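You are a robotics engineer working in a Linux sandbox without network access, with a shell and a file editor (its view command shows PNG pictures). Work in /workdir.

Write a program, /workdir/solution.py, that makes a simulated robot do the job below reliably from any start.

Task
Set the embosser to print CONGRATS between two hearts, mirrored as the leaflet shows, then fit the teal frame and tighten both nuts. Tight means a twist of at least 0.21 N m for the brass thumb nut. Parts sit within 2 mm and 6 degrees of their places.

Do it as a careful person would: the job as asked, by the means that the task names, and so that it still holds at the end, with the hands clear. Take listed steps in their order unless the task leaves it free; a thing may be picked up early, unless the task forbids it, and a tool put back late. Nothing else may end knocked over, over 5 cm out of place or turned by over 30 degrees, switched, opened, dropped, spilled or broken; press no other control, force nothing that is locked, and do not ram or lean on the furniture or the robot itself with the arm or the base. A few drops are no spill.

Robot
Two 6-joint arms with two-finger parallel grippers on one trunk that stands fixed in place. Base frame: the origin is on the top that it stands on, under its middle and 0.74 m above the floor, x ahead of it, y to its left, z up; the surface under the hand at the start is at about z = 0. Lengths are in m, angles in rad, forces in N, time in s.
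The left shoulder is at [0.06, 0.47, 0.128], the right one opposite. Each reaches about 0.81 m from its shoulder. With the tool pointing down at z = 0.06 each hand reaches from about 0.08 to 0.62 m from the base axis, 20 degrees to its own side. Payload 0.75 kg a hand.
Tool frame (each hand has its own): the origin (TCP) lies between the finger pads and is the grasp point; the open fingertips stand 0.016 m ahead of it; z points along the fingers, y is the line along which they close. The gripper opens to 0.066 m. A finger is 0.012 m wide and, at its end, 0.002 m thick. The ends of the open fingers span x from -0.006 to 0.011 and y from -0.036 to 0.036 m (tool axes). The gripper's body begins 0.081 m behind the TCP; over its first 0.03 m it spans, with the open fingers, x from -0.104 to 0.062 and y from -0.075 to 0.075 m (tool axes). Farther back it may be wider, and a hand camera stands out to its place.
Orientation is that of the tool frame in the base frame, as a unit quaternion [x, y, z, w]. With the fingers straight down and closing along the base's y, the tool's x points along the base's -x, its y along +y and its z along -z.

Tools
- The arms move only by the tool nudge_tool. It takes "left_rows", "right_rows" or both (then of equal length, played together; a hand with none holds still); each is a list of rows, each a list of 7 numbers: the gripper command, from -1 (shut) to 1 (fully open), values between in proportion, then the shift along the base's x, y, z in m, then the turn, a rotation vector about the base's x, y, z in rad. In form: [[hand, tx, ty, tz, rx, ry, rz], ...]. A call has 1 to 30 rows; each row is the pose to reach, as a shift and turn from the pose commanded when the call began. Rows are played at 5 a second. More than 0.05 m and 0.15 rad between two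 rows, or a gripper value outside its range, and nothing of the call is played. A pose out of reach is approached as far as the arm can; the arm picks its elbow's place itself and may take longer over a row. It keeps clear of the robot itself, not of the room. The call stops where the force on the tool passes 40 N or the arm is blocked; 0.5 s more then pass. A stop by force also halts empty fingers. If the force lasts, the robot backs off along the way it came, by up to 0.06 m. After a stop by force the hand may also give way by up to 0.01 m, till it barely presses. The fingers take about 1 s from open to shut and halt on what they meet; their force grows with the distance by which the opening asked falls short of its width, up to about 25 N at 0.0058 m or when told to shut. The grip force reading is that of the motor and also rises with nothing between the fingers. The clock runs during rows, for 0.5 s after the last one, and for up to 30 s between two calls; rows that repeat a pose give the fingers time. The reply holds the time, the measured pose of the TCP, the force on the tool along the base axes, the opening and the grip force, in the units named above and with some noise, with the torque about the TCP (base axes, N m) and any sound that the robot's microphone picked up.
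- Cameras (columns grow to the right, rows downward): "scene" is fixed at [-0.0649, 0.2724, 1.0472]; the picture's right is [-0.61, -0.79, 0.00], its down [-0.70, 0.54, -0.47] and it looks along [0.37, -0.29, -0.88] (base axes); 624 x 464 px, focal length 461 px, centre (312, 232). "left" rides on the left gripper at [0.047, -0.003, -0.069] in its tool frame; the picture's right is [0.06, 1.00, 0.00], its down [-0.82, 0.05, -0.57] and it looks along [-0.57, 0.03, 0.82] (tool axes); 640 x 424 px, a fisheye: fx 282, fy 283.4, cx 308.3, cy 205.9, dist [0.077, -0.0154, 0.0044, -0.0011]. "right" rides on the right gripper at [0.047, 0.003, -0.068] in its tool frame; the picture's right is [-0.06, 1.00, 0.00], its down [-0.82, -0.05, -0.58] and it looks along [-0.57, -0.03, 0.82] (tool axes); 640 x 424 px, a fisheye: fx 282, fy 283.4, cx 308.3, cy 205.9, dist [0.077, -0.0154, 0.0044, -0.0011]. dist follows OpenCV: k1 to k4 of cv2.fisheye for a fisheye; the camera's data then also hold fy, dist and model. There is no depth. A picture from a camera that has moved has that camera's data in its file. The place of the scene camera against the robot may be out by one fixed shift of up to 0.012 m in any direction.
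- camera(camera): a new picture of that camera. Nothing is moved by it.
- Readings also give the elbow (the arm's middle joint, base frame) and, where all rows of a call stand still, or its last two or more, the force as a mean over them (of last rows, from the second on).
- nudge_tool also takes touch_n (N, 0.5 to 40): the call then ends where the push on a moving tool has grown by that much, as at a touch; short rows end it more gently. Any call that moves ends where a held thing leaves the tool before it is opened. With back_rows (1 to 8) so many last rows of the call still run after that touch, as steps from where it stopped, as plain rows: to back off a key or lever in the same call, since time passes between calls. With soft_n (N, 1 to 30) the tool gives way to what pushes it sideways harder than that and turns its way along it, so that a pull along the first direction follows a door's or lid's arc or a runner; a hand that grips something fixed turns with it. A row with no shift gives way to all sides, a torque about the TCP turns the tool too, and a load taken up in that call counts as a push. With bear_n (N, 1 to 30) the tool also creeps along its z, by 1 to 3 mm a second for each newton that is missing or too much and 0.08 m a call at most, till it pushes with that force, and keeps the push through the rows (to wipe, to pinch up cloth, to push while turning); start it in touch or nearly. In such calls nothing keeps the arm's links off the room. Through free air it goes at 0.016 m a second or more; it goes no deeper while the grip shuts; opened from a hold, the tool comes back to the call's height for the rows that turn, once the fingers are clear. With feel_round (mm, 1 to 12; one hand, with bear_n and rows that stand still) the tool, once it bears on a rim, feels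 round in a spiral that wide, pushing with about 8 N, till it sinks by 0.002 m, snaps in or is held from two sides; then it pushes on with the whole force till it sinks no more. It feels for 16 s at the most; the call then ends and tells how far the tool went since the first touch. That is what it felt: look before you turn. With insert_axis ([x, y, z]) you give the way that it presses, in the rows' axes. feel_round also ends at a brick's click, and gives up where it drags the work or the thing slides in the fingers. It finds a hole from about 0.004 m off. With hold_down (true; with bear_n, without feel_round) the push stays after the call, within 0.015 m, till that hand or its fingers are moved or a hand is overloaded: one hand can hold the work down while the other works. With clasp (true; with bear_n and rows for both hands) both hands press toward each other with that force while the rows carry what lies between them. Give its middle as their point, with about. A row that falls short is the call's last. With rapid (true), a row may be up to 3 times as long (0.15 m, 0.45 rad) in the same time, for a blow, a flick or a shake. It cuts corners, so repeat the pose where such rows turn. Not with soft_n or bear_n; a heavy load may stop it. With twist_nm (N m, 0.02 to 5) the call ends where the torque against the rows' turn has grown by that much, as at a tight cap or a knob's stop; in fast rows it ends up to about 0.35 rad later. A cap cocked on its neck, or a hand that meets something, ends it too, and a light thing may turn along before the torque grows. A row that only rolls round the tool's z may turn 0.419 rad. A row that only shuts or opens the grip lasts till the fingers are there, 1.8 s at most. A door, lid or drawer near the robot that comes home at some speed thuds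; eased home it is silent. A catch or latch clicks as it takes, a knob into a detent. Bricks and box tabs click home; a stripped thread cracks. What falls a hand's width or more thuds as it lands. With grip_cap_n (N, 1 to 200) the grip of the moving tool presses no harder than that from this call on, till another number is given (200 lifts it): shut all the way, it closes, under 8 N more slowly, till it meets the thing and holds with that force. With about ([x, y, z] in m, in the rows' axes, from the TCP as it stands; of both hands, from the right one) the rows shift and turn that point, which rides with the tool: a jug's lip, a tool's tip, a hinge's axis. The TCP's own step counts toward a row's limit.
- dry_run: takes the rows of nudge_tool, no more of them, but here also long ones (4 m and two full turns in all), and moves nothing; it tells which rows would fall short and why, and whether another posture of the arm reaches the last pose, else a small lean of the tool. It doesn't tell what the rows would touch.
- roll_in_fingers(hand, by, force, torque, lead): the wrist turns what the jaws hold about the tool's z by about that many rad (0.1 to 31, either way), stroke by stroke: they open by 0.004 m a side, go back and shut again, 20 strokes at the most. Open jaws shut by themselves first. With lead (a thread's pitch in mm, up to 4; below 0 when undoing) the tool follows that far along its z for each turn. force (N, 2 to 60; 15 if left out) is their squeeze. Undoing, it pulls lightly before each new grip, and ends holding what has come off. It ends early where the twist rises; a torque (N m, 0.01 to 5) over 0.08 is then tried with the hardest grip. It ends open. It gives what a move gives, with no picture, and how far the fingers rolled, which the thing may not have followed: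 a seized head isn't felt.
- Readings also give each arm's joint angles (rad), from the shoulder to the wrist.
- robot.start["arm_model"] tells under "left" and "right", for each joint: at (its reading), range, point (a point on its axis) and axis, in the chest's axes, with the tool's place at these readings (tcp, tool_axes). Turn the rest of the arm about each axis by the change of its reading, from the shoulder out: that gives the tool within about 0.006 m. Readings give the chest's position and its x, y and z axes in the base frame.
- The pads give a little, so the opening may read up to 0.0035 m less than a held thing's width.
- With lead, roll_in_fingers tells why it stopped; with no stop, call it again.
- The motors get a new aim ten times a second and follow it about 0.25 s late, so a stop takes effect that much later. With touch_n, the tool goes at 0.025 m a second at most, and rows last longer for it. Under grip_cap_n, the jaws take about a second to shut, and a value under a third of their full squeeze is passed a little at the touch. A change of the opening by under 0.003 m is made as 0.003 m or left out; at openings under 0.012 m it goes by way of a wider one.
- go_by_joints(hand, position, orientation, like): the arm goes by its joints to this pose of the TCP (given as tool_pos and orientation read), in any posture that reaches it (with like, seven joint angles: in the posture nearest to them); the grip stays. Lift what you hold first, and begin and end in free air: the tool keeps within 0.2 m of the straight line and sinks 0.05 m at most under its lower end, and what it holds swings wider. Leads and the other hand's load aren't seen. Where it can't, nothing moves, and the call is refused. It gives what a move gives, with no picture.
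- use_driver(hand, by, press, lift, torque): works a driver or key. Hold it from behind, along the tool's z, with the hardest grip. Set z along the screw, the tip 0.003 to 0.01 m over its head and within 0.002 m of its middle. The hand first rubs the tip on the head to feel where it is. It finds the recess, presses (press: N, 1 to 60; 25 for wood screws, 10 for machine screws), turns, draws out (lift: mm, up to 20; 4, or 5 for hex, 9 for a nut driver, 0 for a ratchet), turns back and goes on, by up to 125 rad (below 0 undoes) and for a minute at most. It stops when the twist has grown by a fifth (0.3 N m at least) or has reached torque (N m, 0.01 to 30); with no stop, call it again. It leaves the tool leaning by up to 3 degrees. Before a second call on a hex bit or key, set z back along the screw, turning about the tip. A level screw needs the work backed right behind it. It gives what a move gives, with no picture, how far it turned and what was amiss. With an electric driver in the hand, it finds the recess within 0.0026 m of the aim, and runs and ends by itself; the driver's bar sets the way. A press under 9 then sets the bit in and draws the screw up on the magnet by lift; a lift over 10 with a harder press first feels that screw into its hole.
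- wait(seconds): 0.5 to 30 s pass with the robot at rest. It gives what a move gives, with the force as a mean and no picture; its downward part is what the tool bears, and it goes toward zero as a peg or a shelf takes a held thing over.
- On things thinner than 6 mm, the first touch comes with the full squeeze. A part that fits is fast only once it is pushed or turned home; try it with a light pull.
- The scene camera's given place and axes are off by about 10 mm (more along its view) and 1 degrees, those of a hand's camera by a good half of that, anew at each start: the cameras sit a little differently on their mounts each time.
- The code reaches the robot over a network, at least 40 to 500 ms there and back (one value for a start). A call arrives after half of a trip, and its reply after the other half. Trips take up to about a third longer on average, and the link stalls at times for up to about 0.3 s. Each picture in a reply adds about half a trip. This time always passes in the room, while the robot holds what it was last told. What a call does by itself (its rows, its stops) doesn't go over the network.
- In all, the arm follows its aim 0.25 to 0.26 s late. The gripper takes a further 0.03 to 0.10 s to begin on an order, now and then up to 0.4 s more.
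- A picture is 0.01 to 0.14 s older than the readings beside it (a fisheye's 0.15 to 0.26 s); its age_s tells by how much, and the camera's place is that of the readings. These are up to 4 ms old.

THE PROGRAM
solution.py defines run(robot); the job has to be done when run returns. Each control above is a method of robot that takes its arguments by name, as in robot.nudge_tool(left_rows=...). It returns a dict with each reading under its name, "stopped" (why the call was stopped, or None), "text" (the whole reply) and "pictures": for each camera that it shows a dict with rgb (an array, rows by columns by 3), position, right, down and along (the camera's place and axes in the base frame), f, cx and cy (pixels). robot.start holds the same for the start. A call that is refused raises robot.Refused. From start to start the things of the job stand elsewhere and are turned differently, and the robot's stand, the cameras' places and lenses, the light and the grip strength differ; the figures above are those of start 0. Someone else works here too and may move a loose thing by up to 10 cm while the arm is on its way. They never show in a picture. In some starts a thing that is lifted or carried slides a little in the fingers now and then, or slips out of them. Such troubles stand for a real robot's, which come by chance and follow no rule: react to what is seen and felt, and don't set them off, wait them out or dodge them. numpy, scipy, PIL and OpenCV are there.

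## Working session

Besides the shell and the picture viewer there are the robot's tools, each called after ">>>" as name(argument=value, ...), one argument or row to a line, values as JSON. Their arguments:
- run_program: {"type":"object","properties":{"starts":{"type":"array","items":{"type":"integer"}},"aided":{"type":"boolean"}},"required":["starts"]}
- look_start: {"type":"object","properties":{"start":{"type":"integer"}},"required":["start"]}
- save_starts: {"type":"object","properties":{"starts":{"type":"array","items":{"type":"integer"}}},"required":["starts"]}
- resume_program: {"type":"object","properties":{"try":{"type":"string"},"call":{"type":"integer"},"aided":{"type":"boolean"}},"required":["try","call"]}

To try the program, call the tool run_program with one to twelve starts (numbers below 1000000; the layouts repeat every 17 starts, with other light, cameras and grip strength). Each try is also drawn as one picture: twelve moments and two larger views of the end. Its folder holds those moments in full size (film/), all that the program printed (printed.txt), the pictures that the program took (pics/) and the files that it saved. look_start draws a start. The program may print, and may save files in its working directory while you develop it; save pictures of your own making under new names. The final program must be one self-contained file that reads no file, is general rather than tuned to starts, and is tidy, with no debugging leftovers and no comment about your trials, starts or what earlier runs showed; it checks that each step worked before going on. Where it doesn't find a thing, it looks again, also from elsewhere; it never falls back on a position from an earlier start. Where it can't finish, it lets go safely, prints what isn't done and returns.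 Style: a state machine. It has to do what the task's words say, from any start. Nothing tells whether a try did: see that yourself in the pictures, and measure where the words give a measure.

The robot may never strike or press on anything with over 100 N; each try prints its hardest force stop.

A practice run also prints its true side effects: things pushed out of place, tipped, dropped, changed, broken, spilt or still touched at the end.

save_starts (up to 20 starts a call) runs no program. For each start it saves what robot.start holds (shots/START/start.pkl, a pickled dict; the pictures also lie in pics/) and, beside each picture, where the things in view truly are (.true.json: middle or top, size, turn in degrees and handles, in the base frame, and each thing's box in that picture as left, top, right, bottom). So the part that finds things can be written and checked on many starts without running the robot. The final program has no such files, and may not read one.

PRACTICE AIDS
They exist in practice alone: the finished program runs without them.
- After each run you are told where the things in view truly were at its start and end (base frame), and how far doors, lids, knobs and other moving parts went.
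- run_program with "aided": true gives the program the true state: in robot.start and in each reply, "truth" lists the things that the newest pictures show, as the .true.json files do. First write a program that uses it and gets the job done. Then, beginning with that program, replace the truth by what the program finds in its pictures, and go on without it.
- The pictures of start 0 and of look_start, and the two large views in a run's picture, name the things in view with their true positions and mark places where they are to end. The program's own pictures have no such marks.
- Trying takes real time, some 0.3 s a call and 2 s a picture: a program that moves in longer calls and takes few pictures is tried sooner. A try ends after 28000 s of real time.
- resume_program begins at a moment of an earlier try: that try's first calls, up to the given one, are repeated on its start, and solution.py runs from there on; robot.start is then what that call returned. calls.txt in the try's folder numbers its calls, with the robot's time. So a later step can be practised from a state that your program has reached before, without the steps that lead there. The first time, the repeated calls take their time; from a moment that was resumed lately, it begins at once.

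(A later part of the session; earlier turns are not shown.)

```bash
cd /workdir; wc -l src/*.py; ls dev; ls runs | tail -30
```

```text
   106 src/a_math.py
   224 src/b_edges.py
   180 src/c_parts.py
    87 src/d_belief.py
   308 src/e_arm.py
   438 src/f_scene.py
   121 src/g_plan.py
   169 src/h_steps.py
   510 src/i_job.py
     4 src/z_run.py
  2147 total
M12.pkl
a.png
b.png
build.sh
c.png
crop.py
dry.py
ed.py
exp_base.py
fallen.pkl
finger.pkl
finger0.py
finger1.py
finger2.py
fitgeo.py
fric.py
fric2.py
fric3.py
fric4.py
geo.pkl
geo.py
geo2.pkl
geo2.py
kin0.py
leaf1.py
letters.pkl
lib.py
load_views.py
maps.py
mon.txt
mont.py
n1.py
n2.py
n3.py
n4.py
n5.py
n6.py
n7.py
nuts.pkl
offline0.py
ov0.png
ov1.png
ov1.py
ov2.png
overview.py
p1.py
p2.py
p3.py
p4.py
p5.py
p6.py
quant.py
reads.py
rec.py
rp.py
showlog.py
slides.py
src_021
src_023
src_031
src_033
src_034
src_035
src_036
src_037
strokes.py
summ.py
t1.py
t10.py
t11.py
t2.py
t20.py
t21.py
t22.py
t3.py
t30.py
t31.py
t32.py
t33.py
t34.py
t35.py
t36.py
t4.py
t40.py
t41.py
t42.py
t43.py
t44.py
t45.py
t46.py
t47.py
t48.py
t48.sh
t49.py
t5.py
t50.py
t51.py
t52.py
t53.py
t54.py
t55.py
t56.py
t57.py
t6.py
t60.py
t61.py
t62.py
t63.py
t64.py
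t65.py
t66.py
t67.py
t68.py
t7.py
t8.py
t9.py
t_fric.py
t_survey.py
tile1.py
tiles.pkl
timing.py
unused.py
w1.py
wall.py
x1.py
x10.py
x11.py
x12.py
x13.py
x2.py
x3.py
x4.py
x5.py
x6.py
036_start88
036_start89
036_start92
036_start94
036_start95
036_start96
036_start97
036_start98
037_start102
037_start103
037_start104
037_start105
037_start106
037_start107
037_start108
037_start109
037_start110
037_start111
037_start112
037_start113
038_start101
038_start109
038_start113
038_start96
039_start100
039_start101
039_start109
039_start113
039_start62
039_start69
```

```bash
cd /workdir; cat src/f_scene.py
```

```text
# ---------------------------------------------------------------- finding things

TABLE = np.array([[0.0, -0.7], [0.68, 0.32]])       # the part of the top that is searched
CELLS = np.stack(np.meshgrid(*[np.arange(*ends, 0.02) for ends in TABLE.T], [0.02], indexing="ij"), -1)[:, :, 0]
SLIDE = spread(*mm(0.5, 0.2, 2), 0.004, 0.008, 0.004)       # how a thing may move between the fingers
NUDGE = on_table(2 * MM, 0.01)                              # and on the table
# the larger moves that are tried where a thing fits badly: each a step from its believed pose, and a doubt
SHOVES = [(shift(x), on_table(3 * MM, 0.02)) for x in mm(0, -7, 7, -14, 14, -21, 21)]


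def slips(thing):
    """The like for a held thing, which may also swivel between the pads."""
    pads = inv(thing.local) @ shift(z=10 * MM)
    return [(pads @ pose(rot(Y_AXIS * angle)) @ inv(pads), 4 * SLIDE + anyhow(1.5 * MM, 0.06))
            for angle in (0, 0.2, -0.2, 0.4, -0.4, 0.6, -0.6, 0.8, -0.8)]


def closeness(point, radius):
    return np.exp(-0.5 * np.sum((CELLS - point)[..., :2] ** 2, -1) / radius ** 2)


def corners(box):
    B, lo, hi = box
    return apply(B, list(itertools.product(*zip(lo, hi))))


class View:
    """A picture of a hand camera, with that hand's fingers masked out."""

    def __init__(self, arm, rgb):
        self.arm, self.photo = arm, Photo(rgb, arm.lens)
        self.hulls = [apply(arm.pose(), hull) for hull in finger_hulls(arm.opening)]
        self.photo.clear &= ~self.silhouette(self.hulls, 2)
        self.seen, self.attempts = set(), {}

    def eye(self):
        return self.arm.camera.position()

    def pixels(self, points):
        return self.arm.lens.project(apply(inv(self.arm.camera.pose()), points))

    def silhouette(self, hulls, margin):
        mask = np.zeros(self.arm.lens.shape, np.uint8)
        for hull in hulls:
            dense = np.linspace(hull[:, None], hull[None], 8).reshape(-1, 3)
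            cv2.fillConvexPoly(mask, cv2.convexHull(np.round(self.pixels(dense)).astype(np.int32)), 1)
        return cv2.dilate(mask, np.ones((2 * margin + 1,) * 2, np.uint8)) > 0

    def sharpness(self, points):
        """Pixels to the millimetre on a level surface, along its foreshortened way."""
        way = self.eye() - points
        return self.arm.lens.f[0] * MM * way[..., 2] / np.sum(way ** 2, -1)

    def on_level(self, rays, z):
        rays = rays @ self.arm.camera.pose()[:3, :3].T
        eye = self.eye()
        return eye + rays * ((z - eye[2]) / np.minimum(rays[..., 2:], -0.05))

    def blobs(self, channel, threshold, skip=None, share=0.45):
        """For each patch of colour: the rays of its core, and whether all of it is in sight."""
        value = cv2.GaussianBlur(self.photo.channels[channel], (0, 0), 0.8)
        clear = self.photo.clear if skip is None else self.photo.clear & ~skip
        inner = cv2.erode(clear.astype(np.uint8), np.ones((3, 3), np.uint8), borderValue=0) > 0
        _, labels, stats, _ = cv2.connectedComponentsWithStats(((value > threshold) & clear).astype(np.uint8))
        for label in np.flatnonzero(stats[1:, 4] > 25) + 1:
            u, v, w, h = stats[label, :4]
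            window = np.s_[v:v + h, u:u + w]
            core = labels[window] == label
            core &= value[window] > share * np.percentile(value[window][core], 90)
            yield self.arm.lens.grid[window][core], bool(inner[window][core].all())

    def sweep(self, outline, low, high, yaws, cell):
        """The pose on the table, between two corners, at which the outline best agrees with the picture."""
        rows = outline.rows[outline.rows[:, 6:8].any(1)]
        pad = math.ceil(np.linalg.norm(rows[:, :2], axis=1).max() / cell) + 1
        nx, ny = np.ceil(np.subtract(high, low) / cell).astype(int)
        grid = (np.moveaxis(np.mgrid[-pad:nx + pad, -pad:ny + pad, :1], 0, -1)[:, :, 0]) * cell + np.r_[low, 0]
        heights, slopes = rows[:, 2].round(2), {}
        for z in np.unique(heights):
            uv = self.pixels(grid + z * UP)
            slope = np.array(np.gradient(cv2.GaussianBlur(self.photo.sample("light", uv), (0, 0), 0.7)))
            slopes[z] = slope / (np.hypot(*slope) + 0.03) * self.photo.shows(uv)
        found = []
        for yaw in yaws:
            R, score = rot(UP * yaw), np.zeros((nx, ny), np.float32)
            for row, z in zip(rows, heights):
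                i, j = np.round((R @ row[:3])[:2] / cell).astype(int) + pad
                rising, part = unit((R @ row[6:9])[:2]), slopes[z][:, i:i + nx, j:j + ny]
                score += rising[0] * part[0] + rising[1] * part[1]
            i, j = np.unravel_index(score.argmax(), score.shape)
            found.append((score[i, j], flat(low[0] + i * cell, low[1] + j * cell, yaw)))
        return max(found, key=lambda entry: entry[0])[1]


def extent(points):
    """Middle, short side, long side and the long side's direction of the rectangle round some points."""
    middle, sides, angle = cv2.minAreaRect((points[:, :2] / MM).astype(np.float32))
    return mm(*middle), min(sides) * MM, max(sides) * MM, (angle + 90 * (sides[1] > sides[0])) * DEG


def across_the_table(T):
    """The same pose of a symmetric bar, with its x axis to the robot's right."""
    return T if T[1, 0] < 0 else T @ flat(0, 0, math.pi)


class Scene:
    """The things on the table, as the hand cameras have seen them."""

    YAWS = np.arange(48) * 7.5 * DEG

    def __init__(self, robot):
        self.belief = Belief()
        self.arms = [Arm(robot, side, self.belief) for side in ("right", "left")]
        self.glyphs = {letter: Glyph(letter) for letter in STROKES}
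        self.templates = np.array([[standard(glyph.drawn(1.15 * Glyph.PATCH @ rot(UP * yaw) + glyph.middle))
                                    for yaw in self.YAWS] for glyph in self.glyphs.values()])
        self.nut_outline = nut_outline()
        self.rail = self.frame = self.leaflet = None
        self.parts = []                     # tiles and nuts
        self.clutter = []                   # boxes round other things that may stand tall
        self.unseen = np.ones(CELLS.shape[:2])      # for each cell of the table: how likely it hides a part
        self.visits = np.zeros(CELLS.shape[:2])     # and how often it has been searched since a part went missing
        for arm in self.arms:
            self.measure_mount(arm, robot.start["pictures"][arm.side]["rgb"])

    def things(self):
        return [thing for thing in (self.rail, self.frame, self.leaflet, *self.parts) if thing]

    def loose(self):
        return [part for part in self.parts if part.carrier is None]

    def forget(self, thing):
        """The thing is not where it was believed to be, but it will not be far."""
        if thing is self.frame:
            self.frame = None
        elif thing in self.parts:
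            self.parts.remove(thing)
            self.unseen += 10 * closeness(thing.position(), 0.07)
            self.visits *= 1 - closeness(thing.position(), 0.1)
        thing.put(thing.pose(), np.eye(6))

    def likeliest_hiding_place(self):
        """The middle of the stretch of table that most needs a look."""
        cells = CELLS.reshape(-1, 3)
        covered = hidden(cells, 100 * UP, self.clutter + self.leaflet.boxes()).reshape(self.unseen.shape)
        score = cv2.GaussianBlur(self.unseen * ~covered, (0, 0), 2.2, borderType=cv2.BORDER_CONSTANT)
        target = cells[np.argmax(score * 0.3 ** self.visits)]
        self.visits += closeness(target, 0.05)
        return target

    def pin_frame(self, home):
        """On its studs the frame has next to no play, and the countersinks of its holes show."""
        self.frame.put(self.rail.pose() @ home, spread(*mm(0.3, 0.3, 0.1), 0.001, 0.0005, 0.002), self.rail)
        self.frame.outline = frame_outline(4.5 * MM)

    def doubt_heading(self, arm):
        """One arm alone cannot tell an error of its first joint from a turn of all things about that joint."""
        way, twist = np.eye(len(self.belief.cov))[arm.slot.start], arm.sensitivity()[:, arm.slot.start]
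        for thing in self.things():
            way[thing.slot] = adjoint(inv(thing.pose())) @ twist
        self.belief.cov += (1.3 * DEG) ** 2 * np.outer(way, way)

    # -- following known things

    def measure_mount(self, arm, rgb):
        """Finds how the camera sits on its hand, from the fingers that it sees."""
        fingers = Thing(self.belief, "fingers", finger_outline(arm.opening), np.eye(4), anyhow(0.2 * MM, 0.002), arm)
        T, H = self.belief.expect(fingers, arm.camera)
        photo, best = Photo(rgb, arm.lens), None
        for leap in sorted(itertools.product(mm(0, -8, 8), mm(0, -8, 8), mm(0, -11, 11, -22, 22)), key=np.linalg.norm):
            fit = fit_outline(photo, fingers.outline, shift(*leap) @ T, H @ self.belief.cov @ H.T, starts=300)
            if fit and (best is None or fit.count * fit.share > best.count * best.share):
                best = fit
            if best and best.share > 0.93 and best.count > 115:
                break
        if best and best.share > 0.6:
            self.belief.absorb(fingers, arm.camera, best)

    def riders(self, view, carrier):
        """The things that ride on the carrier and are large enough in the picture to be measured."""
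        return [thing for thing in self.things()
                if thing.carrier is carrier and (thing is self.frame or view.sharpness(thing.position()) > 1)]

    def blockers(self, thing, T, riders):
        """The boxes of other things that may hide the thing at T, in its axes."""
        others = [other for other in self.things() if other not in (thing, self.rail, *riders)]
        if thing in self.parts:
            others = [other for other in others
                      if other not in self.parts or np.linalg.norm(other.position() - T[:3, 3]) < 0.12]
        return moved_boxes([box for other in others for box in other.boxes()], inv(T))

    def fit(self, view, thing, leap=np.eye(4), extra=0.0, starts=80, riders=()):
        T, H = self.belief.expect(thing, view.arm.camera)
        cov = 2 * H @ self.belief.cov @ H.T + anyhow(0.15 * MM, 0.001) + extra
        outline = thing.outline
        for rider in riders:
            outline = outline.joined(rider.outline, rider.local)
        blockers = self.blockers(thing, thing.pose() @ leap, riders)
        return fit_outline(view.photo, outline, T @ leap, cov, blockers, starts=starts)

    def track(self, view, thing, stray=0.0, leaps=(), share=0.55, count=30, riders=()):
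        """Measures a thing near where it is believed to be: it may have strayed a little, or made one of the leaps.
        Together with its riders it is measured only roughly, but no single edge can mislead."""
        fit = self.fit(view, thing, extra=stray, riders=riders)
        if fit and (fit.share < (share if thing.carrier in self.arms else 0.8) or fit.share_of(ACROSS, 1.0) < 0.5):
            to_beat = fit.count + 4
            for leap, cov in leaps:
                other = self.fit(view, thing, leap, cov, riders=riders)
                if other and other.count > to_beat and other.share > fit.share + 0.03:
                    fit, stray, to_beat = other, cov, other.count
        view.attempts[thing] = fit
        if not fit or fit.share < share or fit.count < count:
            return
        T, H = self.belief.expect(thing, view.arm.camera)
        surprise, expected = pose_to_step(inv(T) @ fit.T), H @ self.belief.cov @ H.T + anyhow(0.15 * MM, 0.003)
        if np.any(stray) and surprise @ np.linalg.solve(expected, surprise) > 25:
            thing.doubt(stray + np.outer(surprise, surprise))
        self.belief.absorb(thing, view.arm.camera, fit, 4 if riders else 1)
        view.seen.add(thing)

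    def observe(self, arm):
        """Takes a picture and brings everything that it shows up to date."""
        view = View(arm, arm.snap())
        riders = self.riders(view, self.rail) if self.rail else []
        if riders:
            self.track(view, self.rail, NUDGE, SHOVES, riders=riders)
        for thing in self.things():
            if thing.carrier in self.arms:
                thing.doubt(SLIDE / 40)
                self.track(view, thing, SLIDE, slips(thing), share=0.62)
            elif thing in riders and thing is not self.frame:
                thing.doubt(on_table(0.05 * MM, 0.002))
                self.track(view, thing, on_table(0.5 * MM, 0.02), share=0.62, count=20)
            elif thing in riders or riders and thing is self.rail:
                self.track(view, thing)
            elif thing in (self.rail, self.frame):
                self.track(view, thing, NUDGE, SHOVES)
        if self.rail:
            self.find_parts(view)
        return view

    def _best_of(self, view, thing, guesses, share, count):
        """Puts the thing at the guess (a pose and a doubt) that fits best, if any fits well."""
        before, riders, fits = thing.pose(), self.riders(view, thing), []
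        for guess, cov in guesses:
            thing.put(guess, cov)
            fits.append((self.fit(view, thing, starts=300, riders=riders), guess, cov))
        fits = [entry for entry in fits if entry[0] and entry[0].share > share and entry[0].count > count]
        if not fits:
            thing.put(before, on_table(0.01, 0.05))
            return False
        enough = 0.97 * max(fit.count * fit.share for fit, _, _ in fits)
        fit, guess, cov = next(entry for entry in fits if entry[0].count * entry[0].share >= enough)
        thing.put(guess, 4 * cov)
        self.belief.absorb(thing, view.arm.camera, fit, 4 if riders else 1)
        self.track(view, thing)
        return True

    # -- finding the large things

    @staticmethod
    def _teal_bars(view, z):
        """The poses that the frame may have, if it lies at this height."""
        for rays, whole in view.blobs("teal", 0.3):
            middle, width, length, yaw = extent(view.on_level(rays, z + FRAME_HEIGHT))
            if 0.03 < width < 0.085 and 0.22 < length < 0.42:
                slack = 0 if whole else max(0.32 - length, 0) / 2
                yield from (across_the_table(flat(*middle, yaw, z) @ shift(x)) for x in {-slack, 0, slack})

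    def find_frame(self, view):
        """At first the frame lies on the table. If it is lost later, it may lie on other things, and tilted."""
        frame = self.frame or Thing(self.belief, "frame", frame_outline(), np.eye(4), np.eye(6))
        level, tilted = on_table(0.02, 0.06), spread(0.02, 0.02, 0.01, 0.12, 0.06, 0.06)
        ways = [(0, level), (RAIL_TOP, level), (RAIL_TOP, tilted), (STUD_TOP, tilted)][:4 if self.rail else 1]
        if self._best_of(view, frame, [(T, cov) for z, cov in ways for T in self._teal_bars(view, z)], 0.65, 80):
            self.frame = frame
            return True
        return False

    def find_rail(self, view):
        rail = self.rail or Thing(self.belief, "rail", rail_outline(), np.eye(4), np.eye(6))
        if self.frame.carrier is rail:
            guesses = [(T @ shift(z=-RAIL_TOP), on_table(0.02, 0.06)) for T in self._teal_bars(view, RAIL_TOP)]
        else:
            best = view.sweep(rail.outline, (0.1, -0.5), (0.58, 0.2), np.arange(-120, -59, 2) * DEG, 2 * MM)
            guesses = [(best @ shift(k * POCKET_PITCH), on_table(3 * MM, 0.02)) for k in (-1, 0, 1)]
        if self._best_of(view, rail, guesses, 0.65, 100):
            self.rail = rail
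            return True
        return False

    def find_leaflet(self, view):
        leaflet = self.leaflet or Thing(self.belief, "leaflet", leaflet_outline(), np.eye(4), np.eye(6))
        behind = max(self.rail.position()[0], self.frame.position()[0]) + 0.025
        yaws = np.arange(-102, -77, 2) * DEG
        best = view.sweep(leaflet.outline, (behind, -0.45), (behind + 0.15, 0.15), yaws, 4 * MM)
        if self._best_of(view, leaflet, [(best, spread(*mm(8, 4, 1), 0.03, 0.002, 0.02))], 0.6, 45):
            self.leaflet = leaflet

    # -- finding tiles and nuts

    def _try_pose(self, view, outline, T, turn_sigma):
        """Fits a part that stands at about T; gives the fit and the pose that it finds."""
        camera = view.arm.camera.pose()
        reach = np.linalg.norm(T[:3, 3] - camera[:3, 3])
        cov = spread(*np.array([0.008, 0.008, 0.005]) * (reach + 0.08), 0.006, 0.006, turn_sigma)
        near = [box for thing in self.parts if 0.015 < np.linalg.norm(thing.position() - T[:3, 3]) < 0.07
                for box in thing.boxes()]
        fit = fit_outline(view.photo, outline, inv(camera) @ T, cov, moved_boxes(near, inv(T)), starts=12)
        return fit, fit and camera @ fit.T

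    def _read_tile(self, view, points, z):
        middle = points.mean(0)
        scores = self.templates @ standard(view.photo.sample("red", view.pixels(middle + 1.15 * Glyph.PATCH)))
        best = None
        for index in np.argsort(-scores.max(1))[:3]:
            if scores[index].max() < max(0.55, scores.max() - 0.1):
                break
            glyph = list(self.glyphs.values())[index]
            guess = flat(*middle[:2], self.YAWS[scores[index].argmax()], z) @ shift(*-glyph.middle)
            fit, T = self._try_pose(view, glyph.outline, guess, 0.12)
            if fit and glyph.letter == "O":
                fit, T = max((self._try_pose(view, glyph.outline, guess @ flat(0, 0, turn * DEG), 0.15)
                              for turn in range(0, 180, 22)), key=lambda entry: entry[0].count if entry[0] else 0)
            if fit and fit.share_of(BODY) > 0.3:
                likeness = glyph.likeness(view.photo, fit.T)
                if likeness > 0.75 and (best is None or likeness > best[0]):
                    best = likeness, glyph.letter, glyph.outline, fit, T
        return best

    def _read_nut(self, view, points, z):
        middle = extent(points)[0]
        fit, T = self._try_pose(view, self.nut_outline, flat(*middle, 0, z), 0.001)
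        if not fit or fit.share_of(BODY) < 0.6:
            return None
        angles = np.arange(12) * 30 * DEG
        rings = mm(1.5, 8)[:, None, None] * np.stack([np.cos(angles), np.sin(angles), 0 * angles], 1) + NUT_HEIGHT * UP
        uv = view.arm.lens.project(apply(fit.T, rings))
        bore, face = np.median(view.photo.sample("brass", uv) + view.photo.sample("light", uv), 1)
        return (fit.share, "nut", self.nut_outline, fit, T) if face - bore > 0.15 else None

    def _supports(self, view, ray, height):
        """The heights at which a part that is seen along this ray may stand."""
        heights = [0.0]
        for thing, top, half in ((self.rail, RAIL_TOP, mm(165, 32)), (self.frame, FRAME_HEIGHT, mm(163, 26))):
            if thing and thing.carrier not in self.arms:
                z = thing.position()[2] + top
                if np.all(np.abs(apply(inv(thing.pose()), view.on_level(ray, z + height))[:2]) < half):
                    heights += [z, POCKET_FLOOR] if thing is self.rail else [z, z + NUT_REST] if thing.carrier else [z]
        return heights

    def _in_plain_sight(self, view, points, but=None):
        boxes = [box for thing in self.things() if thing is not but for box in thing.boxes()] + self.clutter
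        return view.photo.shows(view.pixels(points)) & ~hidden(points, view.eye(), boxes, 2 * MM)

    def find_parts(self, view):
        """Updates the loose tiles and nuts from a picture: new ones, moved ones and ones that have gone."""
        skip = view.silhouette([corners(box) for thing in self.things() if thing.carrier or thing is self.leaflet
                                for box in thing.boxes() if thing is not self.frame or thing.carrier is view.arm], 2)
        missed, hints = self.loose(), []
        letters = "red", 0.16, 25.3 * MM, mm(7, 26), self._read_tile
        nuts = "yellow or glare", 0.42, 12 * MM, mm(20, 48), self._read_nut
        for channel, threshold, height, (least, most), read in (letters, nuts):
            for rays, whole in view.blobs(channel, threshold, skip):
                sightings, places = [], []
                for z in self._supports(view, rays.mean(0), height):
                    points = view.on_level(rays, z + height)
                    _, width, length, _ = extent(points)
                    if least < length < most and view.sharpness(points.mean(0)) > 0.6:
                        places.append(points.mean(0))
                        sightings.append(whole and least < width and read(view, points, z))
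                sightings = [sighting for sighting in sightings if sighting]
                if sightings:
                    part = self._note(view, *max(sightings, key=lambda entry: entry[0] + entry[3].share))
                    missed = [other for other in missed if other is not part]
                else:
                    hints += places[:1]
        for part in missed:
            box = part.pose(), mm(-14, -14, 18), mm(14, 14, 27)
            if view.sharpness(part.position()) > max(0.8, 0.7 * part.quality) and \
                    self._in_plain_sight(view, corners(box), part).all():
                patch = view.silhouette([corners(box)], 0)
                if part.kind != "nut" or np.sum(view.photo.channels["yellow"][patch] > 0.42) < 20:
                    self.forget(part)
        self._update_unseen(view, hints)

    def _update_unseen(self, view, hints):
        """What was in plain sight hides nothing, except where a patch of red or brass could not be made out."""
        cells = CELLS.reshape(-1, 3)
        shown = np.all([self._in_plain_sight(view, cells + offset) for offset in
                        mm((17, 0, 8), (-17, 0, 8), (0, 17, 8), (0, -17, 8))], 0) & (view.sharpness(cells) > 0.7)
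        self.unseen *= np.where(shown, 0.15, 1).reshape(self.unseen.shape)
        for place in hints:
            if all(np.linalg.norm((place - part.position())[:2]) > 0.02 for part in self.parts):
                self.unseen = np.maximum(self.unseen, 6 * closeness(place, 0.025))

    def _note(self, view, score, kind, outline, fit, T):
        quality = score * view.sharpness(T[:3, 3])
        known = [part for part in self.loose() if np.linalg.norm((part.position() - T[:3, 3])[:2]) < 0.014]
        part = known[0] if known else Thing(self.belief, kind, outline, T, np.eye(6))
        if not known:
            self.parts.append(part)
        period = 1e-3 if kind == "nut" else math.pi if kind in SAME_UPSIDE_DOWN else 2 * math.pi
        turn = round(yaw_of(inv(T) @ part.pose()) / period) * period
        fit, T = fit.turned(turn), T @ flat(0, 0, turn)
        step = pose_to_step(inv(part.pose()) @ T)
        same = known and part.kind == kind and abs(step[5]) < 0.25
        if same and np.linalg.norm(step[:3]) < 2 * MM + 2 * MM / min(quality, part.quality):
            part.doubt(on_table(0.3 * MM, 0.02))
        elif quality > min(0.85 * part.quality, 1.2) or same:
            part.kind, part.outline, part.quality = kind, outline, 0.0
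            z = T[2, 3] if T[2, 3] > 5 * MM else 0.0
            part.put(flat(*T[:2, 3], yaw_of(T), z), on_table(0.01, 0.2) + spread(0, 0, z / 10, 0, 0, 0))
        else:
            return part
        view.seen.add(part)
        part.quality = max(part.quality, quality)
        self.belief.absorb(part, view.arm.camera, fit)
        return part

    # -- finding what stands in the way

    def find_clutter(self, view):
        """A wooden stand belongs to another kit: tall things stand on it, and beyond it."""
        skip = view.silhouette([corners(box) for box in self.leaflet.boxes()], 4) if self.leaflet else None
        for rays, _ in view.blobs("yellow", 0.33, skip):
            points = view.on_level(rays, 0.03)
            points = points[(view.eye()[2] - 0.03 > 0.65 * np.linalg.norm(points - view.eye(), axis=1)) &
                            np.all((points[:, :2] > TABLE[0]) & (points[:, :2] < TABLE[1]), 1)]
            if len(points) > 50:
                middle, width, length, yaw = extent(points)
                if width > 0.04 and length > 0.06:
                    away = math.copysign(math.pi / 2, middle[1] - self.rail.position()[1])
                    half = np.array([length, width, 0]) / 2
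                    self.clutter += [(flat(*middle, yaw), -half, half + 0.115 * UP),
                                     (flat(*middle, away), mm(70, -60, 0), mm(400, 60, 135))]
```

```bash
cd /workdir; cat src/i_job.py
```

```text
# ---------------------------------------------------------------- the job

State = enum.Enum("State", "FIND_RAIL SURVEY CHOOSE SEARCH APPROACH GRASP RELAY CARRY SEAT RELEASE "
                           "VERIFY RUN_DOWN TIGHTEN CHECK RECOVER FINISH DONE")

OVERVIEWS = [(0.39, -0.17, 0.36), (0.33, -0.15, 0.3), (0.33, -0.3, 0.33), (0.3, -0.05, 0.33), (0.42, -0.22, 0.3)]
LOOKOUTS = {"right": [(0.3, -0.15), (0.18, -0.08), (0.07, -0.18), (0.11, -0.29), (0.22, -0.34), (0.3, -0.52),
                      (0.38, -0.4), (0.52, -0.48), (0.55, -0.39)],
            "left": [(0.36, -0.05), (0.48, 0.1), (0.35, 0.15), (0.22, 0.1), (0.1, 0.12)]}
IN_PLACE = spread(*mm(0.6, 0.6, 0.3), 0.005, 0.005, 0.03)
SEATING_TWIST = 0.1
HARDEST_TWIST, HARD_STROKES = 0.4, 7
PROVING_TWISTS = [0.28] * 2 + [0.26] * 3 + [0.24] * 4 + [0.22] * 6      # N m; 0.21 is tight
MOST_MISHAPS, MOST_LOOKS = 25, 50


class Job:
    """The state machine: each state is a method that gives the next state."""

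    def __init__(self, robot):
        self.robot, self.scene = robot, Scene(robot)
        self.right, self.left = self.scene.arms
        self.steps = list_steps()
        self.state = State.FIND_RAIL
        self.step = self.part = self.grip = self.origin = None
        self.arm = self.right
        self.lean = np.eye(4)               # of the tool on a nut that is at the end of its reach
        self.parked = set()
        self.surveyed = self.row_checked = False
        self.looks = 0                      # taken in the present search
        self.shunned = []                   # poses of the tool at which a grip has failed
        self.mishaps = 0
        self.trouble = None

    def run(self):
        while self.state is not State.DONE:
            try:
                self.state = getattr(self, self.state.name.lower())()
            except (Interrupted, self.robot.Refused, np.linalg.LinAlgError) as reason:
                print(f"{self.state.name}: {reason}")
                self.mishaps += 1
                self.state = State.RECOVER if self.mishaps < MOST_MISHAPS + 5 else State.DONE
        for step in self.steps:
            if not step.done:
                print(f"not done: {step.name}")
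        print(self.trouble or "the job is done")

    def give_up(self, trouble):
        self.trouble = trouble
        return State.FINISH

    # -- moving about

    def room(self, arm=None):
        return Room(self.scene, arm or self.arm)

    def holding(self):
        return self.part is not None and self.part.carrier is self.arm

    def travel(self, arm, q):
        if q is None:
            raise Interrupted(f"the {arm.side} arm cannot reach")
        self.parked.discard(arm)
        arm.follow(self.room(arm).route(q, arm.opening))

    def rise(self, arm, height=HOVER):
        arm.follow([list(np.linspace(arm.q, self.room(arm).lifted(arm.q, height), 4)[1:])], 0.06, touching=True)

    def park(self, arm):
        if arm not in self.parked:
            self.travel(arm, arm.solve(flat(0.3, arm.shoulder[1], 0, 0.27) @ DOWN))
            self.parked.add(arm)

    def take_turn(self, arm):
        """Gives the table to one arm."""
        self.park(self.left if arm is self.right else self.right)
        self.arm = arm

    def look_from_afar(self, arm, target, distance, yaws=(0,)):
        q = self.room(arm).vantage(np.array([*target[:2], 0]), distance, yaws)
        if q is None:
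            return None
        self.travel(arm, q)
        view = self.scene.observe(arm)
        if self.scene.rail and not self.scene.leaflet:
            self.scene.find_leaflet(view)
        return view

    # -- finding things

    def find_rail(self):
        """Finds the rail, the frame and the leaflet: at first, and again if one of them has been moved."""
        scene, found = self.scene, set()
        self.mishaps += 1
        if self.mishaps > MOST_MISHAPS:
            return self.give_up("the rail or the frame was lost from sight too often")
        if not self.holding():
            self.take_turn(self.right)
        for x, y, distance in OVERVIEWS:
            view = self.look_from_afar(self.arm, (x, y), distance)
            if view is None:
                continue
            if scene.frame and scene.frame.carrier or scene.frame in view.seen or scene.find_frame(view):
                found.add("frame")
            if scene.rail in view.seen or "frame" in found and scene.find_rail(view):
                found.add("rail")
            if len(found) == 2 and not scene.leaflet:
                scene.find_leaflet(view)
            if len(found) == 2 and scene.leaflet:
                return State.CHOOSE if self.surveyed else State.SURVEY
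        return self.give_up("the rail, the frame or the leaflet was not found")

    def survey(self):
        for arm in self.scene.arms:
            self.take_turn(arm)
            if arm is self.left:
                self.scene.doubt_heading(self.right)
            for target in LOOKOUTS[arm.side]:
                view = self.look_from_afar(arm, target, 0.27)
                if view:
                    self.scene.track(view, self.scene.leaflet)
                    self.scene.find_clutter(view)
        self.surveyed = True
        return State.CHOOSE

    def missing(self):
        """The kinds of the parts that are still to be fitted, and are not known to stand anywhere."""
        wanted = collections.Counter(step.kind for step in self.steps if not step.part and step.kind != "frame")
        return list(wanted - collections.Counter(part.kind for part in self.scene.loose()))

    def search(self):
        """Looks for missing parts from one more place; in time, from closer up and from other sides."""
        self.looks += 1
        if self.looks > MOST_LOOKS:
            return self.give_up("not found: " + ", ".join(map(name_of, self.missing())))
        target = self.scene.likeliest_hiding_place()
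        distance = 0.2 if self.looks < 20 else 0.16
        yaws = np.roll([0, -1.2, 1.2], self.looks // 6)
        for arm in (self.left, self.right) if target[1] > 0.03 else (self.right, self.left):
            if Room(self.scene, arm, alone=True).vantage(target * (1, 1, 0), distance, yaws) is not None:
                self.take_turn(arm)
                self.look_from_afar(arm, target, distance, yaws)
                break
        return State.CHOOSE

    # -- fetching

    def choose(self):
        scene = self.scene
        if self.holding():
            return State.CARRY if self.grip.direct else State.RELAY
        if scene.frame is None:
            return State.FIND_RAIL
        step = next((step for step in self.steps if not step.done), None)
        if step is None or step.kind == "frame" and not self.row_checked:
            return State.CHECK
        if step is not self.step:
            self.step, self.shunned = step, []
        if step.tries > 12:
            return self.give_up(f"{step.name} could not be fitted")
        if step.part:
            self.part = step.part
            return State.RUN_DOWN if step.verified else State.VERIFY
        if self.missing():
            return State.SEARCH
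        self.looks = 0
        parts = [scene.frame] if step.kind == "frame" else [part for part in scene.loose() if part.kind == step.kind]
        for part, home in itertools.product(parts, step.homes if step.may_be_home else ()):
            miss = np.abs(gap(scene.rail.pose() @ home, part.pose()))
            if np.all(miss < [3 * MM, 3 * MM, step.rest + 3 * MM, 0.1, 0.1, 0.27]):
                self.part, step.part, step.home = part, part, home
                step.may_be_home = step.screwed         # a nut on its thread must not be lifted off again
                part.put(self.place(step.rest / 2), IN_PLACE + spread(0, 0, step.rest / 2, 0, 0, 0), scene.rail)
                return State.VERIFY
        home = apply(scene.rail.pose(), step.homes[0][:3, 3])
        plans = [(plan_grip(scene, step, part.pose(), [part], shun=self.shunned), part) for part in parts]
        plans = [(grip.cost + 3 * np.linalg.norm(part.position() - home), grip, part) for grip, part in plans if grip]
        if not plans:
            print(f"the part for {step.name} cannot be gripped where it seems to be")
            step.tries += 4
            for part in parts:
                scene.forget(part)
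            return State.CHOOSE
        _, self.grip, self.part = min(plans, key=lambda plan: plan[0])
        return State.APPROACH

    def approach(self):
        """Hovers over the part, and makes sure that it is still there."""
        grip, part = self.grip, self.part
        self.take_turn(grip.arm)
        self.step.tries += 0.5
        self.shunned.append(grip.arm.tool_at(grip.q))
        expected = part.position()
        grip.arm.set_opening(grip.opening)
        self.travel(grip.arm, self.room().lifted(grip.q, HOVER))
        view = self.scene.observe(grip.arm)
        if part not in view.seen:
            self.scene.forget(part)
            return State.CHOOSE
        q = grip.arm.solve(part.pose() @ grip.hold, grip.q, roll_slack=0.13)
        if part.kind != self.step.kind or np.linalg.norm(part.position() - expected) > 0.015 or q is None or \
                np.abs(q - grip.q).max() > 0.15 or \
                Room(self.scene, grip.arm, [part]).clearance([grip.arm.tool_at(q)], grip.opening) < 0:
            self.shunned.pop()
            return State.CHOOSE
        grip.q = q
        return State.GRASP

    def grasp(self):
        arm, part, step = self.arm, self.part, self.step
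        step.tries += 0.5
        goal = arm.tool_at(self.grip.q)
        arm.follow([list(np.linspace(arm.q, self.room().lifted(self.grip.q, 0.02), 3)[1:]), [self.grip.q]], 0.05)
        if np.linalg.norm(gap(arm.pose(), goal)[:3]) > 1.2 * MM:
            arm.settle(goal, 1.2 * MM)
        arm.set_opening(0)
        if abs(arm.opening - JAWS.get(step.kind, TILE_JAWS).width + 1.5 * MM) > 3.5 * MM:
            raise Interrupted(f"the fingers did not close on the part for {step.name}")
        self.shunned.pop()
        self.origin, step.may_be_home = part.pose(), True
        # the pads centre the part between them and square it up
        local = inv(arm.pose()) @ part.pose()
        square = inv(self.grip.hold)
        pitch = rotvec(local[:3, :3] @ square[:3, :3].T)[1]
        local = pose(rot(Y_AXIS * pitch) @ square[:3, :3], local[:3, 3] * (1, 0, 1))
        sides = adjoint(inv(pose(local[:3, :3])))
        part.put(arm.pose() @ local, sides @ spread(*mm(1, 0.4, 1), 0.008, 0.015, 0.008) @ sides.T, arm)
        self.rise(arm)
        return State.CHOOSE

    def relay(self):
        """Sets the part down where it can be gripped in the way that fitting it needs."""
        arm, part = self.arm, self.part
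        self.grip.direct = False
        spot = plan_relay(self.scene, self.step, arm, part)
        if spot is None:
            return self.give_up(f"there is no free place to set down the part for {self.step.name}")
        self.bring_over(spot, 2 * HOVER)
        self.scene.observe(arm)
        if self.room().distances(apply(spot, [5 * MM * UP]))[0] < 0.025:
            self.step.tries += 0.5
            return State.RELAY
        self.set_down(spot)
        return State.CHOOSE

    def bring_over(self, spot, height=HOVER):
        q = self.arm.solve(spot @ inv(self.part.local), roll_slack=0.2)
        self.travel(self.arm, q if q is None else self.room().lifted(q, height))

    def set_down(self, spot):
        arm, part = self.arm, self.part
        arm.glide(shift(z=5 * MM) @ spot @ inv(part.local))
        if part.position()[2] > spot[2, 3] + 12 * MM:
            raise Interrupted("something is in the way")
        arm.glide(shift(z=-1 * MM) @ spot @ inv(part.local), 0.02, touching=True)
        T = part.pose()
        arm.set_opening(JAWS.get(self.step.kind, TILE_JAWS).openings[1])
        part.put(flat(*T[:2, 3], yaw_of(T)), on_table(2 * MM, 0.05))
        self.rise(arm)

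    # -- fitting

    def place(self, height):
        """The pose of the part at some height over its home."""
        return self.scene.rail.pose() @ shift(z=height) @ self.step.home

    def height(self):
        """How high the part's highest key point is over its home."""
        points = np.c_[self.step.key_points, np.zeros(len(self.step.key_points))]
        return apply(inv(self.place(0)) @ self.part.pose(), points)[:, 2].max()

    def carry(self):
        arm, part, step, scene = self.arm, self.part, self.step, self.scene
        finish = best_home(scene, step, arm, inv(part.local))
        if finish is None:
            return State.RELAY
        step.home = finish[1]
        self.bring_over(self.place(step.mouth + 4 * MM), 0.026)
        step.tries += 0.5
        return self.hindrance() or State.SEAT

    def sees_rail(self, view):
        return any(self.scene.rail in (thing, thing.carrier) for thing in view.seen)

    def hindrance(self):
        """Measures the held part and the rail; gives the state that has to come first if either is amiss."""
        view = self.scene.observe(self.arm)
        if not self.sees_rail(view):
            return State.FIND_RAIL
        swivelled = tilt_of(self.grip.hold @ self.part.local) > 0.15
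        if swivelled or self.part not in view.seen and self.step.tries < 6:
            return State.RELAY
        return None

    def line_up(self, offset):
        """Trims the wrist until the shoulder alone would take the part into the mouth."""
        arm, step = self.arm, self.step
        for slack in np.linspace(1, 1.5, 12) * step.slack:
            goal = self.place(step.mouth) @ shift(*offset)
            if step.kind == "nut":
                goal[:3, :3] = self.part.pose()[:3, :3]
            turns, (x, y, _, yaw) = arm.fine_step(self.part.pose(), goal)
            points = step.key_points @ goal[:2, :2].T
            misses = ((x, y) + yaw * points[:, ::-1] * (-1, 1)) @ goal[:2, :2]
            if np.abs(misses).max() < slack:
                return True
            if np.abs(turns[arm.WRIST]).max() > 0.03:
                return False
            arm.turn_joints(turns, arm.WRIST)
        return False

    def sink_to(self, height):
        """Moves the part up or down by the shoulder alone, which keeps it in line."""
        arm = self.arm
        lever = (adjoint(shift(*-self.part.position())) @ arm.chain(arm.q)[1])[2, 1]
        arm.turn_joints(np.eye(6)[1] * (height - self.height()) / lever, arm.SHOULDER)

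    def seat(self):
        arm, part, step, scene = self.arm, self.part, self.step, self.scene
        for attempt in range(10):
            arm.glide(self.place(step.mouth + 4 * MM) @ inv(part.local), 0.04)
            if state := self.hindrance():
                self.rise(arm)
                return state
            offset = rot(UP * 2.4 * attempt)[:2, 0] * 0.25 * MM * max(attempt - 1, 0) ** 0.7       # on a spiral
            if self.height() < step.mouth + 1 * MM or not self.line_up(offset):
                continue
            for beyond in (1.3 * MM, 2.8 * MM):
                self.sink_to(step.mouth - step.catch - beyond)
                if step.kind in ("frame", "nut"):
                    scene.observe(arm)
                if self.height() < step.mouth - step.catch:
                    return State.RELEASE
            scene.rail.doubt(on_table(0.5 * MM, 0.004))
            self.sink_to(step.mouth + 4 * MM)
        self.rise(arm)
        return State.RELAY

    def release(self):
        """Lowers the engaged part all the way, and lets go."""
        arm, part, step, scene = self.arm, self.part, self.step, self.scene
        if self.height() > step.rest + 8 * MM:
            arm.glide(self.place(step.rest + 1 * MM) @ inv(part.local), 0.015, touching=True)
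        self.sink_to(step.rest)
        arm.set_opening(JAWS.get(step.kind, TILE_JAWS).openings[1])
        scene.rail.doubt(on_table(0.5 * MM, 0.004))
        part.put(self.place(step.rest), IN_PLACE, scene.rail)
        step.part = part
        self.rise(arm)
        return State.VERIFY

    def sight(self, part):
        """Whether a part on the rail shows: from here, or else from two other places."""
        for yaws in (None, (0, 0.6, -0.6), (1.2, -1.2, 0.6)):
            view = self.look_from_afar(self.arm, part.position(), 0.15, yaws) if yaws else self.scene.observe(self.arm)
            if view and part is not self.scene.frame and not (part in view.seen and view.attempts[part].share > 0.8):
                self.scene.track(view, part, 0.0, [(np.eye(4), anyhow(2 * MM, 0.08))])
            if view and part in view.seen:
                return True
        return False

    def verify(self):
        """Looks whether the part is home (a nut: on its stud), and if so counts it as fitted."""
        part, step, scene = self.part, self.step, self.scene
        sighted = self.sight(part)
        if not sighted and not self.sees_rail(scene.observe(self.arm)):
            return State.FIND_RAIL
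        if not sighted or not step.is_home(part, step.rest):
            self.take_back(step)
            return State.CHOOSE
        step.verified, step.done = True, step.kind != "nut"
        if part is scene.frame:
            scene.pin_frame(step.home)
        return State.CHOOSE

    def take_back(self, step):
        """The step's part is not in its place."""
        self.scene.forget(step.part)
        step.part, step.verified, step.done = None, False, False
        step.tries += 0.5

    # -- tightening

    def see_nut(self):
        """Measures the nut on its stud, and the rail, which a stroke may have nudged."""
        self.scene.rail.doubt(on_table(0.5 * MM, 0.003))
        self.part.doubt(spread(0, 0, 0.7 * MM, 0, 0, 0))
        if self.part not in self.scene.observe(self.arm).seen:
            self.step.verified = False
            raise Interrupted("the nut does not show on its stud")

    def centre_on_nut(self, offset=0.0):
        """Brings the fingers round the nut; tells whether they are well placed."""
        arm = self.arm
        for attempt in range(5):
            goal = on_nut(self.part, self.lean, yaw_of(arm.pose() @ DOWN)) @ shift(-offset)
            miss = np.max(np.abs(gap(arm.pose(), goal))[:5] / [1.2 * MM, 1.2 * MM, 1.3 * MM, 0.035, 0.035])
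            if miss < 1 + 0.15 * attempt or attempt == 4:
                return miss < 2
            arm.glide(goal)

    def stroke(self, turn, pace, squeeze, twist):
        """Grips the nut, turns it, lets go and turns back; tells whether the nut resisted with that twist."""
        arm, start = self.arm, self.arm.q
        resisted = arm.screw(turn, pace, THREAD_PITCH, squeeze, twist)
        if abs(arm.opening - JAWS["nut"].width) > 6 * MM:
            raise Interrupted("the nut is not between the fingers")
        if not resisted:
            self.part.local = self.part.local @ shift(z=-np.clip(self.height(), 0, turn / (2 * math.pi) * THREAD_PITCH))
        arm.set_opening(TURNING_OPENING)
        arm.roll((start - arm.q) @ arm.roll_way)
        self.see_nut()
        return resisted

    def run_down(self):
        """Spins the nut down its stud, stroke by stroke, until it meets the frame."""
        part, step = self.part, self.step
        step.tries += 1
        for angle, arm in itertools.product(range(11), sorted(self.scene.arms, key=lambda arm: arm is not self.arm)):
            self.lean = leaning(part.position() - arm.shoulder, angle * DEG)
            if plan := plan_strokes(self.scene, arm, part, self.lean):
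                break
        else:
            return self.give_up(f"there is no room to turn {step.name}")
        start, span = plan
        self.take_turn(arm)
        arm.set_opening(TURNING_OPENING)
        self.travel(arm, self.room().lifted(start, 0.025))
        self.see_nut()
        step.may_be_home = step.screwed = True
        resisted = False
        for _ in range(math.ceil(1.7 * step.rest / THREAD_PITCH * 2 * math.pi / span)):
            self.centre_on_nut()
            if self.height() > 1.2 * THREAD_PITCH and not resisted:
                resisted = self.stroke(span, 0.4, 10, SEATING_TWIST)
            elif resisted := self.stroke(min(span, 2.2), 0.1, FULL_SQUEEZE, SEATING_TWIST):
                return State.TIGHTEN
        self.rise(arm)
        return State.CHOOSE

    def tighten(self):
        """Twists as hard as the pads hold, in short strokes, until the wrist has felt well over the twist asked for."""
        for count, twist in enumerate([HARDEST_TWIST] * HARD_STROKES + PROVING_TWISTS):
            centred = self.centre_on_nut(2 * MM)
            resisted = self.stroke(0.6, 0.03, FULL_SQUEEZE, twist)
            if resisted and centred and count >= HARD_STROKES and self.height() < 2 * MM:
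                print(f"{self.step.name} holds a twist of {twist} N m")
                self.step.done = True
                break
        self.step.tries += 2
        self.rise(self.arm)
        return State.CHOOSE

    def check(self):
        """Looks along the rail, before the frame covers the tiles and at the end."""
        scene, placed, seen = self.scene, [step for step in self.steps if step.done], set()
        self.take_turn(self.right)
        for x in (0.06, -0.06):
            view = self.look_from_afar(self.arm, apply(scene.rail.pose(), x * X_AXIS), 0.16)
            if view and scene.rail not in view.seen:
                return State.FIND_RAIL
            seen |= view.seen if view else set()
        amiss = [step for step in placed
                 if not ((step.part in seen or self.sight(step.part)) and step.is_home(step.part))]
        if len(placed) == len(self.steps):
            names = ", ".join(step.name for step in amiss)
            return self.give_up(f"not seen in its place at the end: {names}") if amiss else State.FINISH
        for step in amiss:
            self.take_back(step)
        self.row_checked = not amiss
        return State.CHOOSE

    # -- when things go wrong

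    def recover(self):
        """After a stop: notes whether the part is still in the fingers, gets the hand into free air, and looks."""
        arm, part = self.arm, self.part
        if self.mishaps > MOST_MISHAPS:
            self.trouble = self.trouble or "too many moves were stopped"
        if self.holding():
            arm.set_opening(0)
            if arm.opening < JAWS.get(part.kind, TILE_JAWS).width - 6 * MM:
                self.scene.forget(part)
        if not self.holding():
            arm.set_opening(max(arm.opening, self.grip.opening if self.grip else FULL_OPENING))
        if arm.pose()[2, 3] < 0.09:
            self.rise(arm)
        if self.trouble:
            return State.FINISH
        if not self.surveyed:
            return State.FIND_RAIL
        if self.step:
            self.step.tries += 0.5
        self.scene.observe(arm)
        return State.CHOOSE

    def finish(self):
        """Puts down what a hand still holds, where it came from or else at a free place, and takes the hands away."""
        if self.holding():
            spot, self.origin = self.origin, None
            if spot is None:
                spot = plan_relay(self.scene, self.step, self.arm, self.part)
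            if spot is not None:
                self.bring_over(spot)
                self.set_down(spot)
        for arm in self.scene.arms:
            self.park(arm)
        return State.DONE
```

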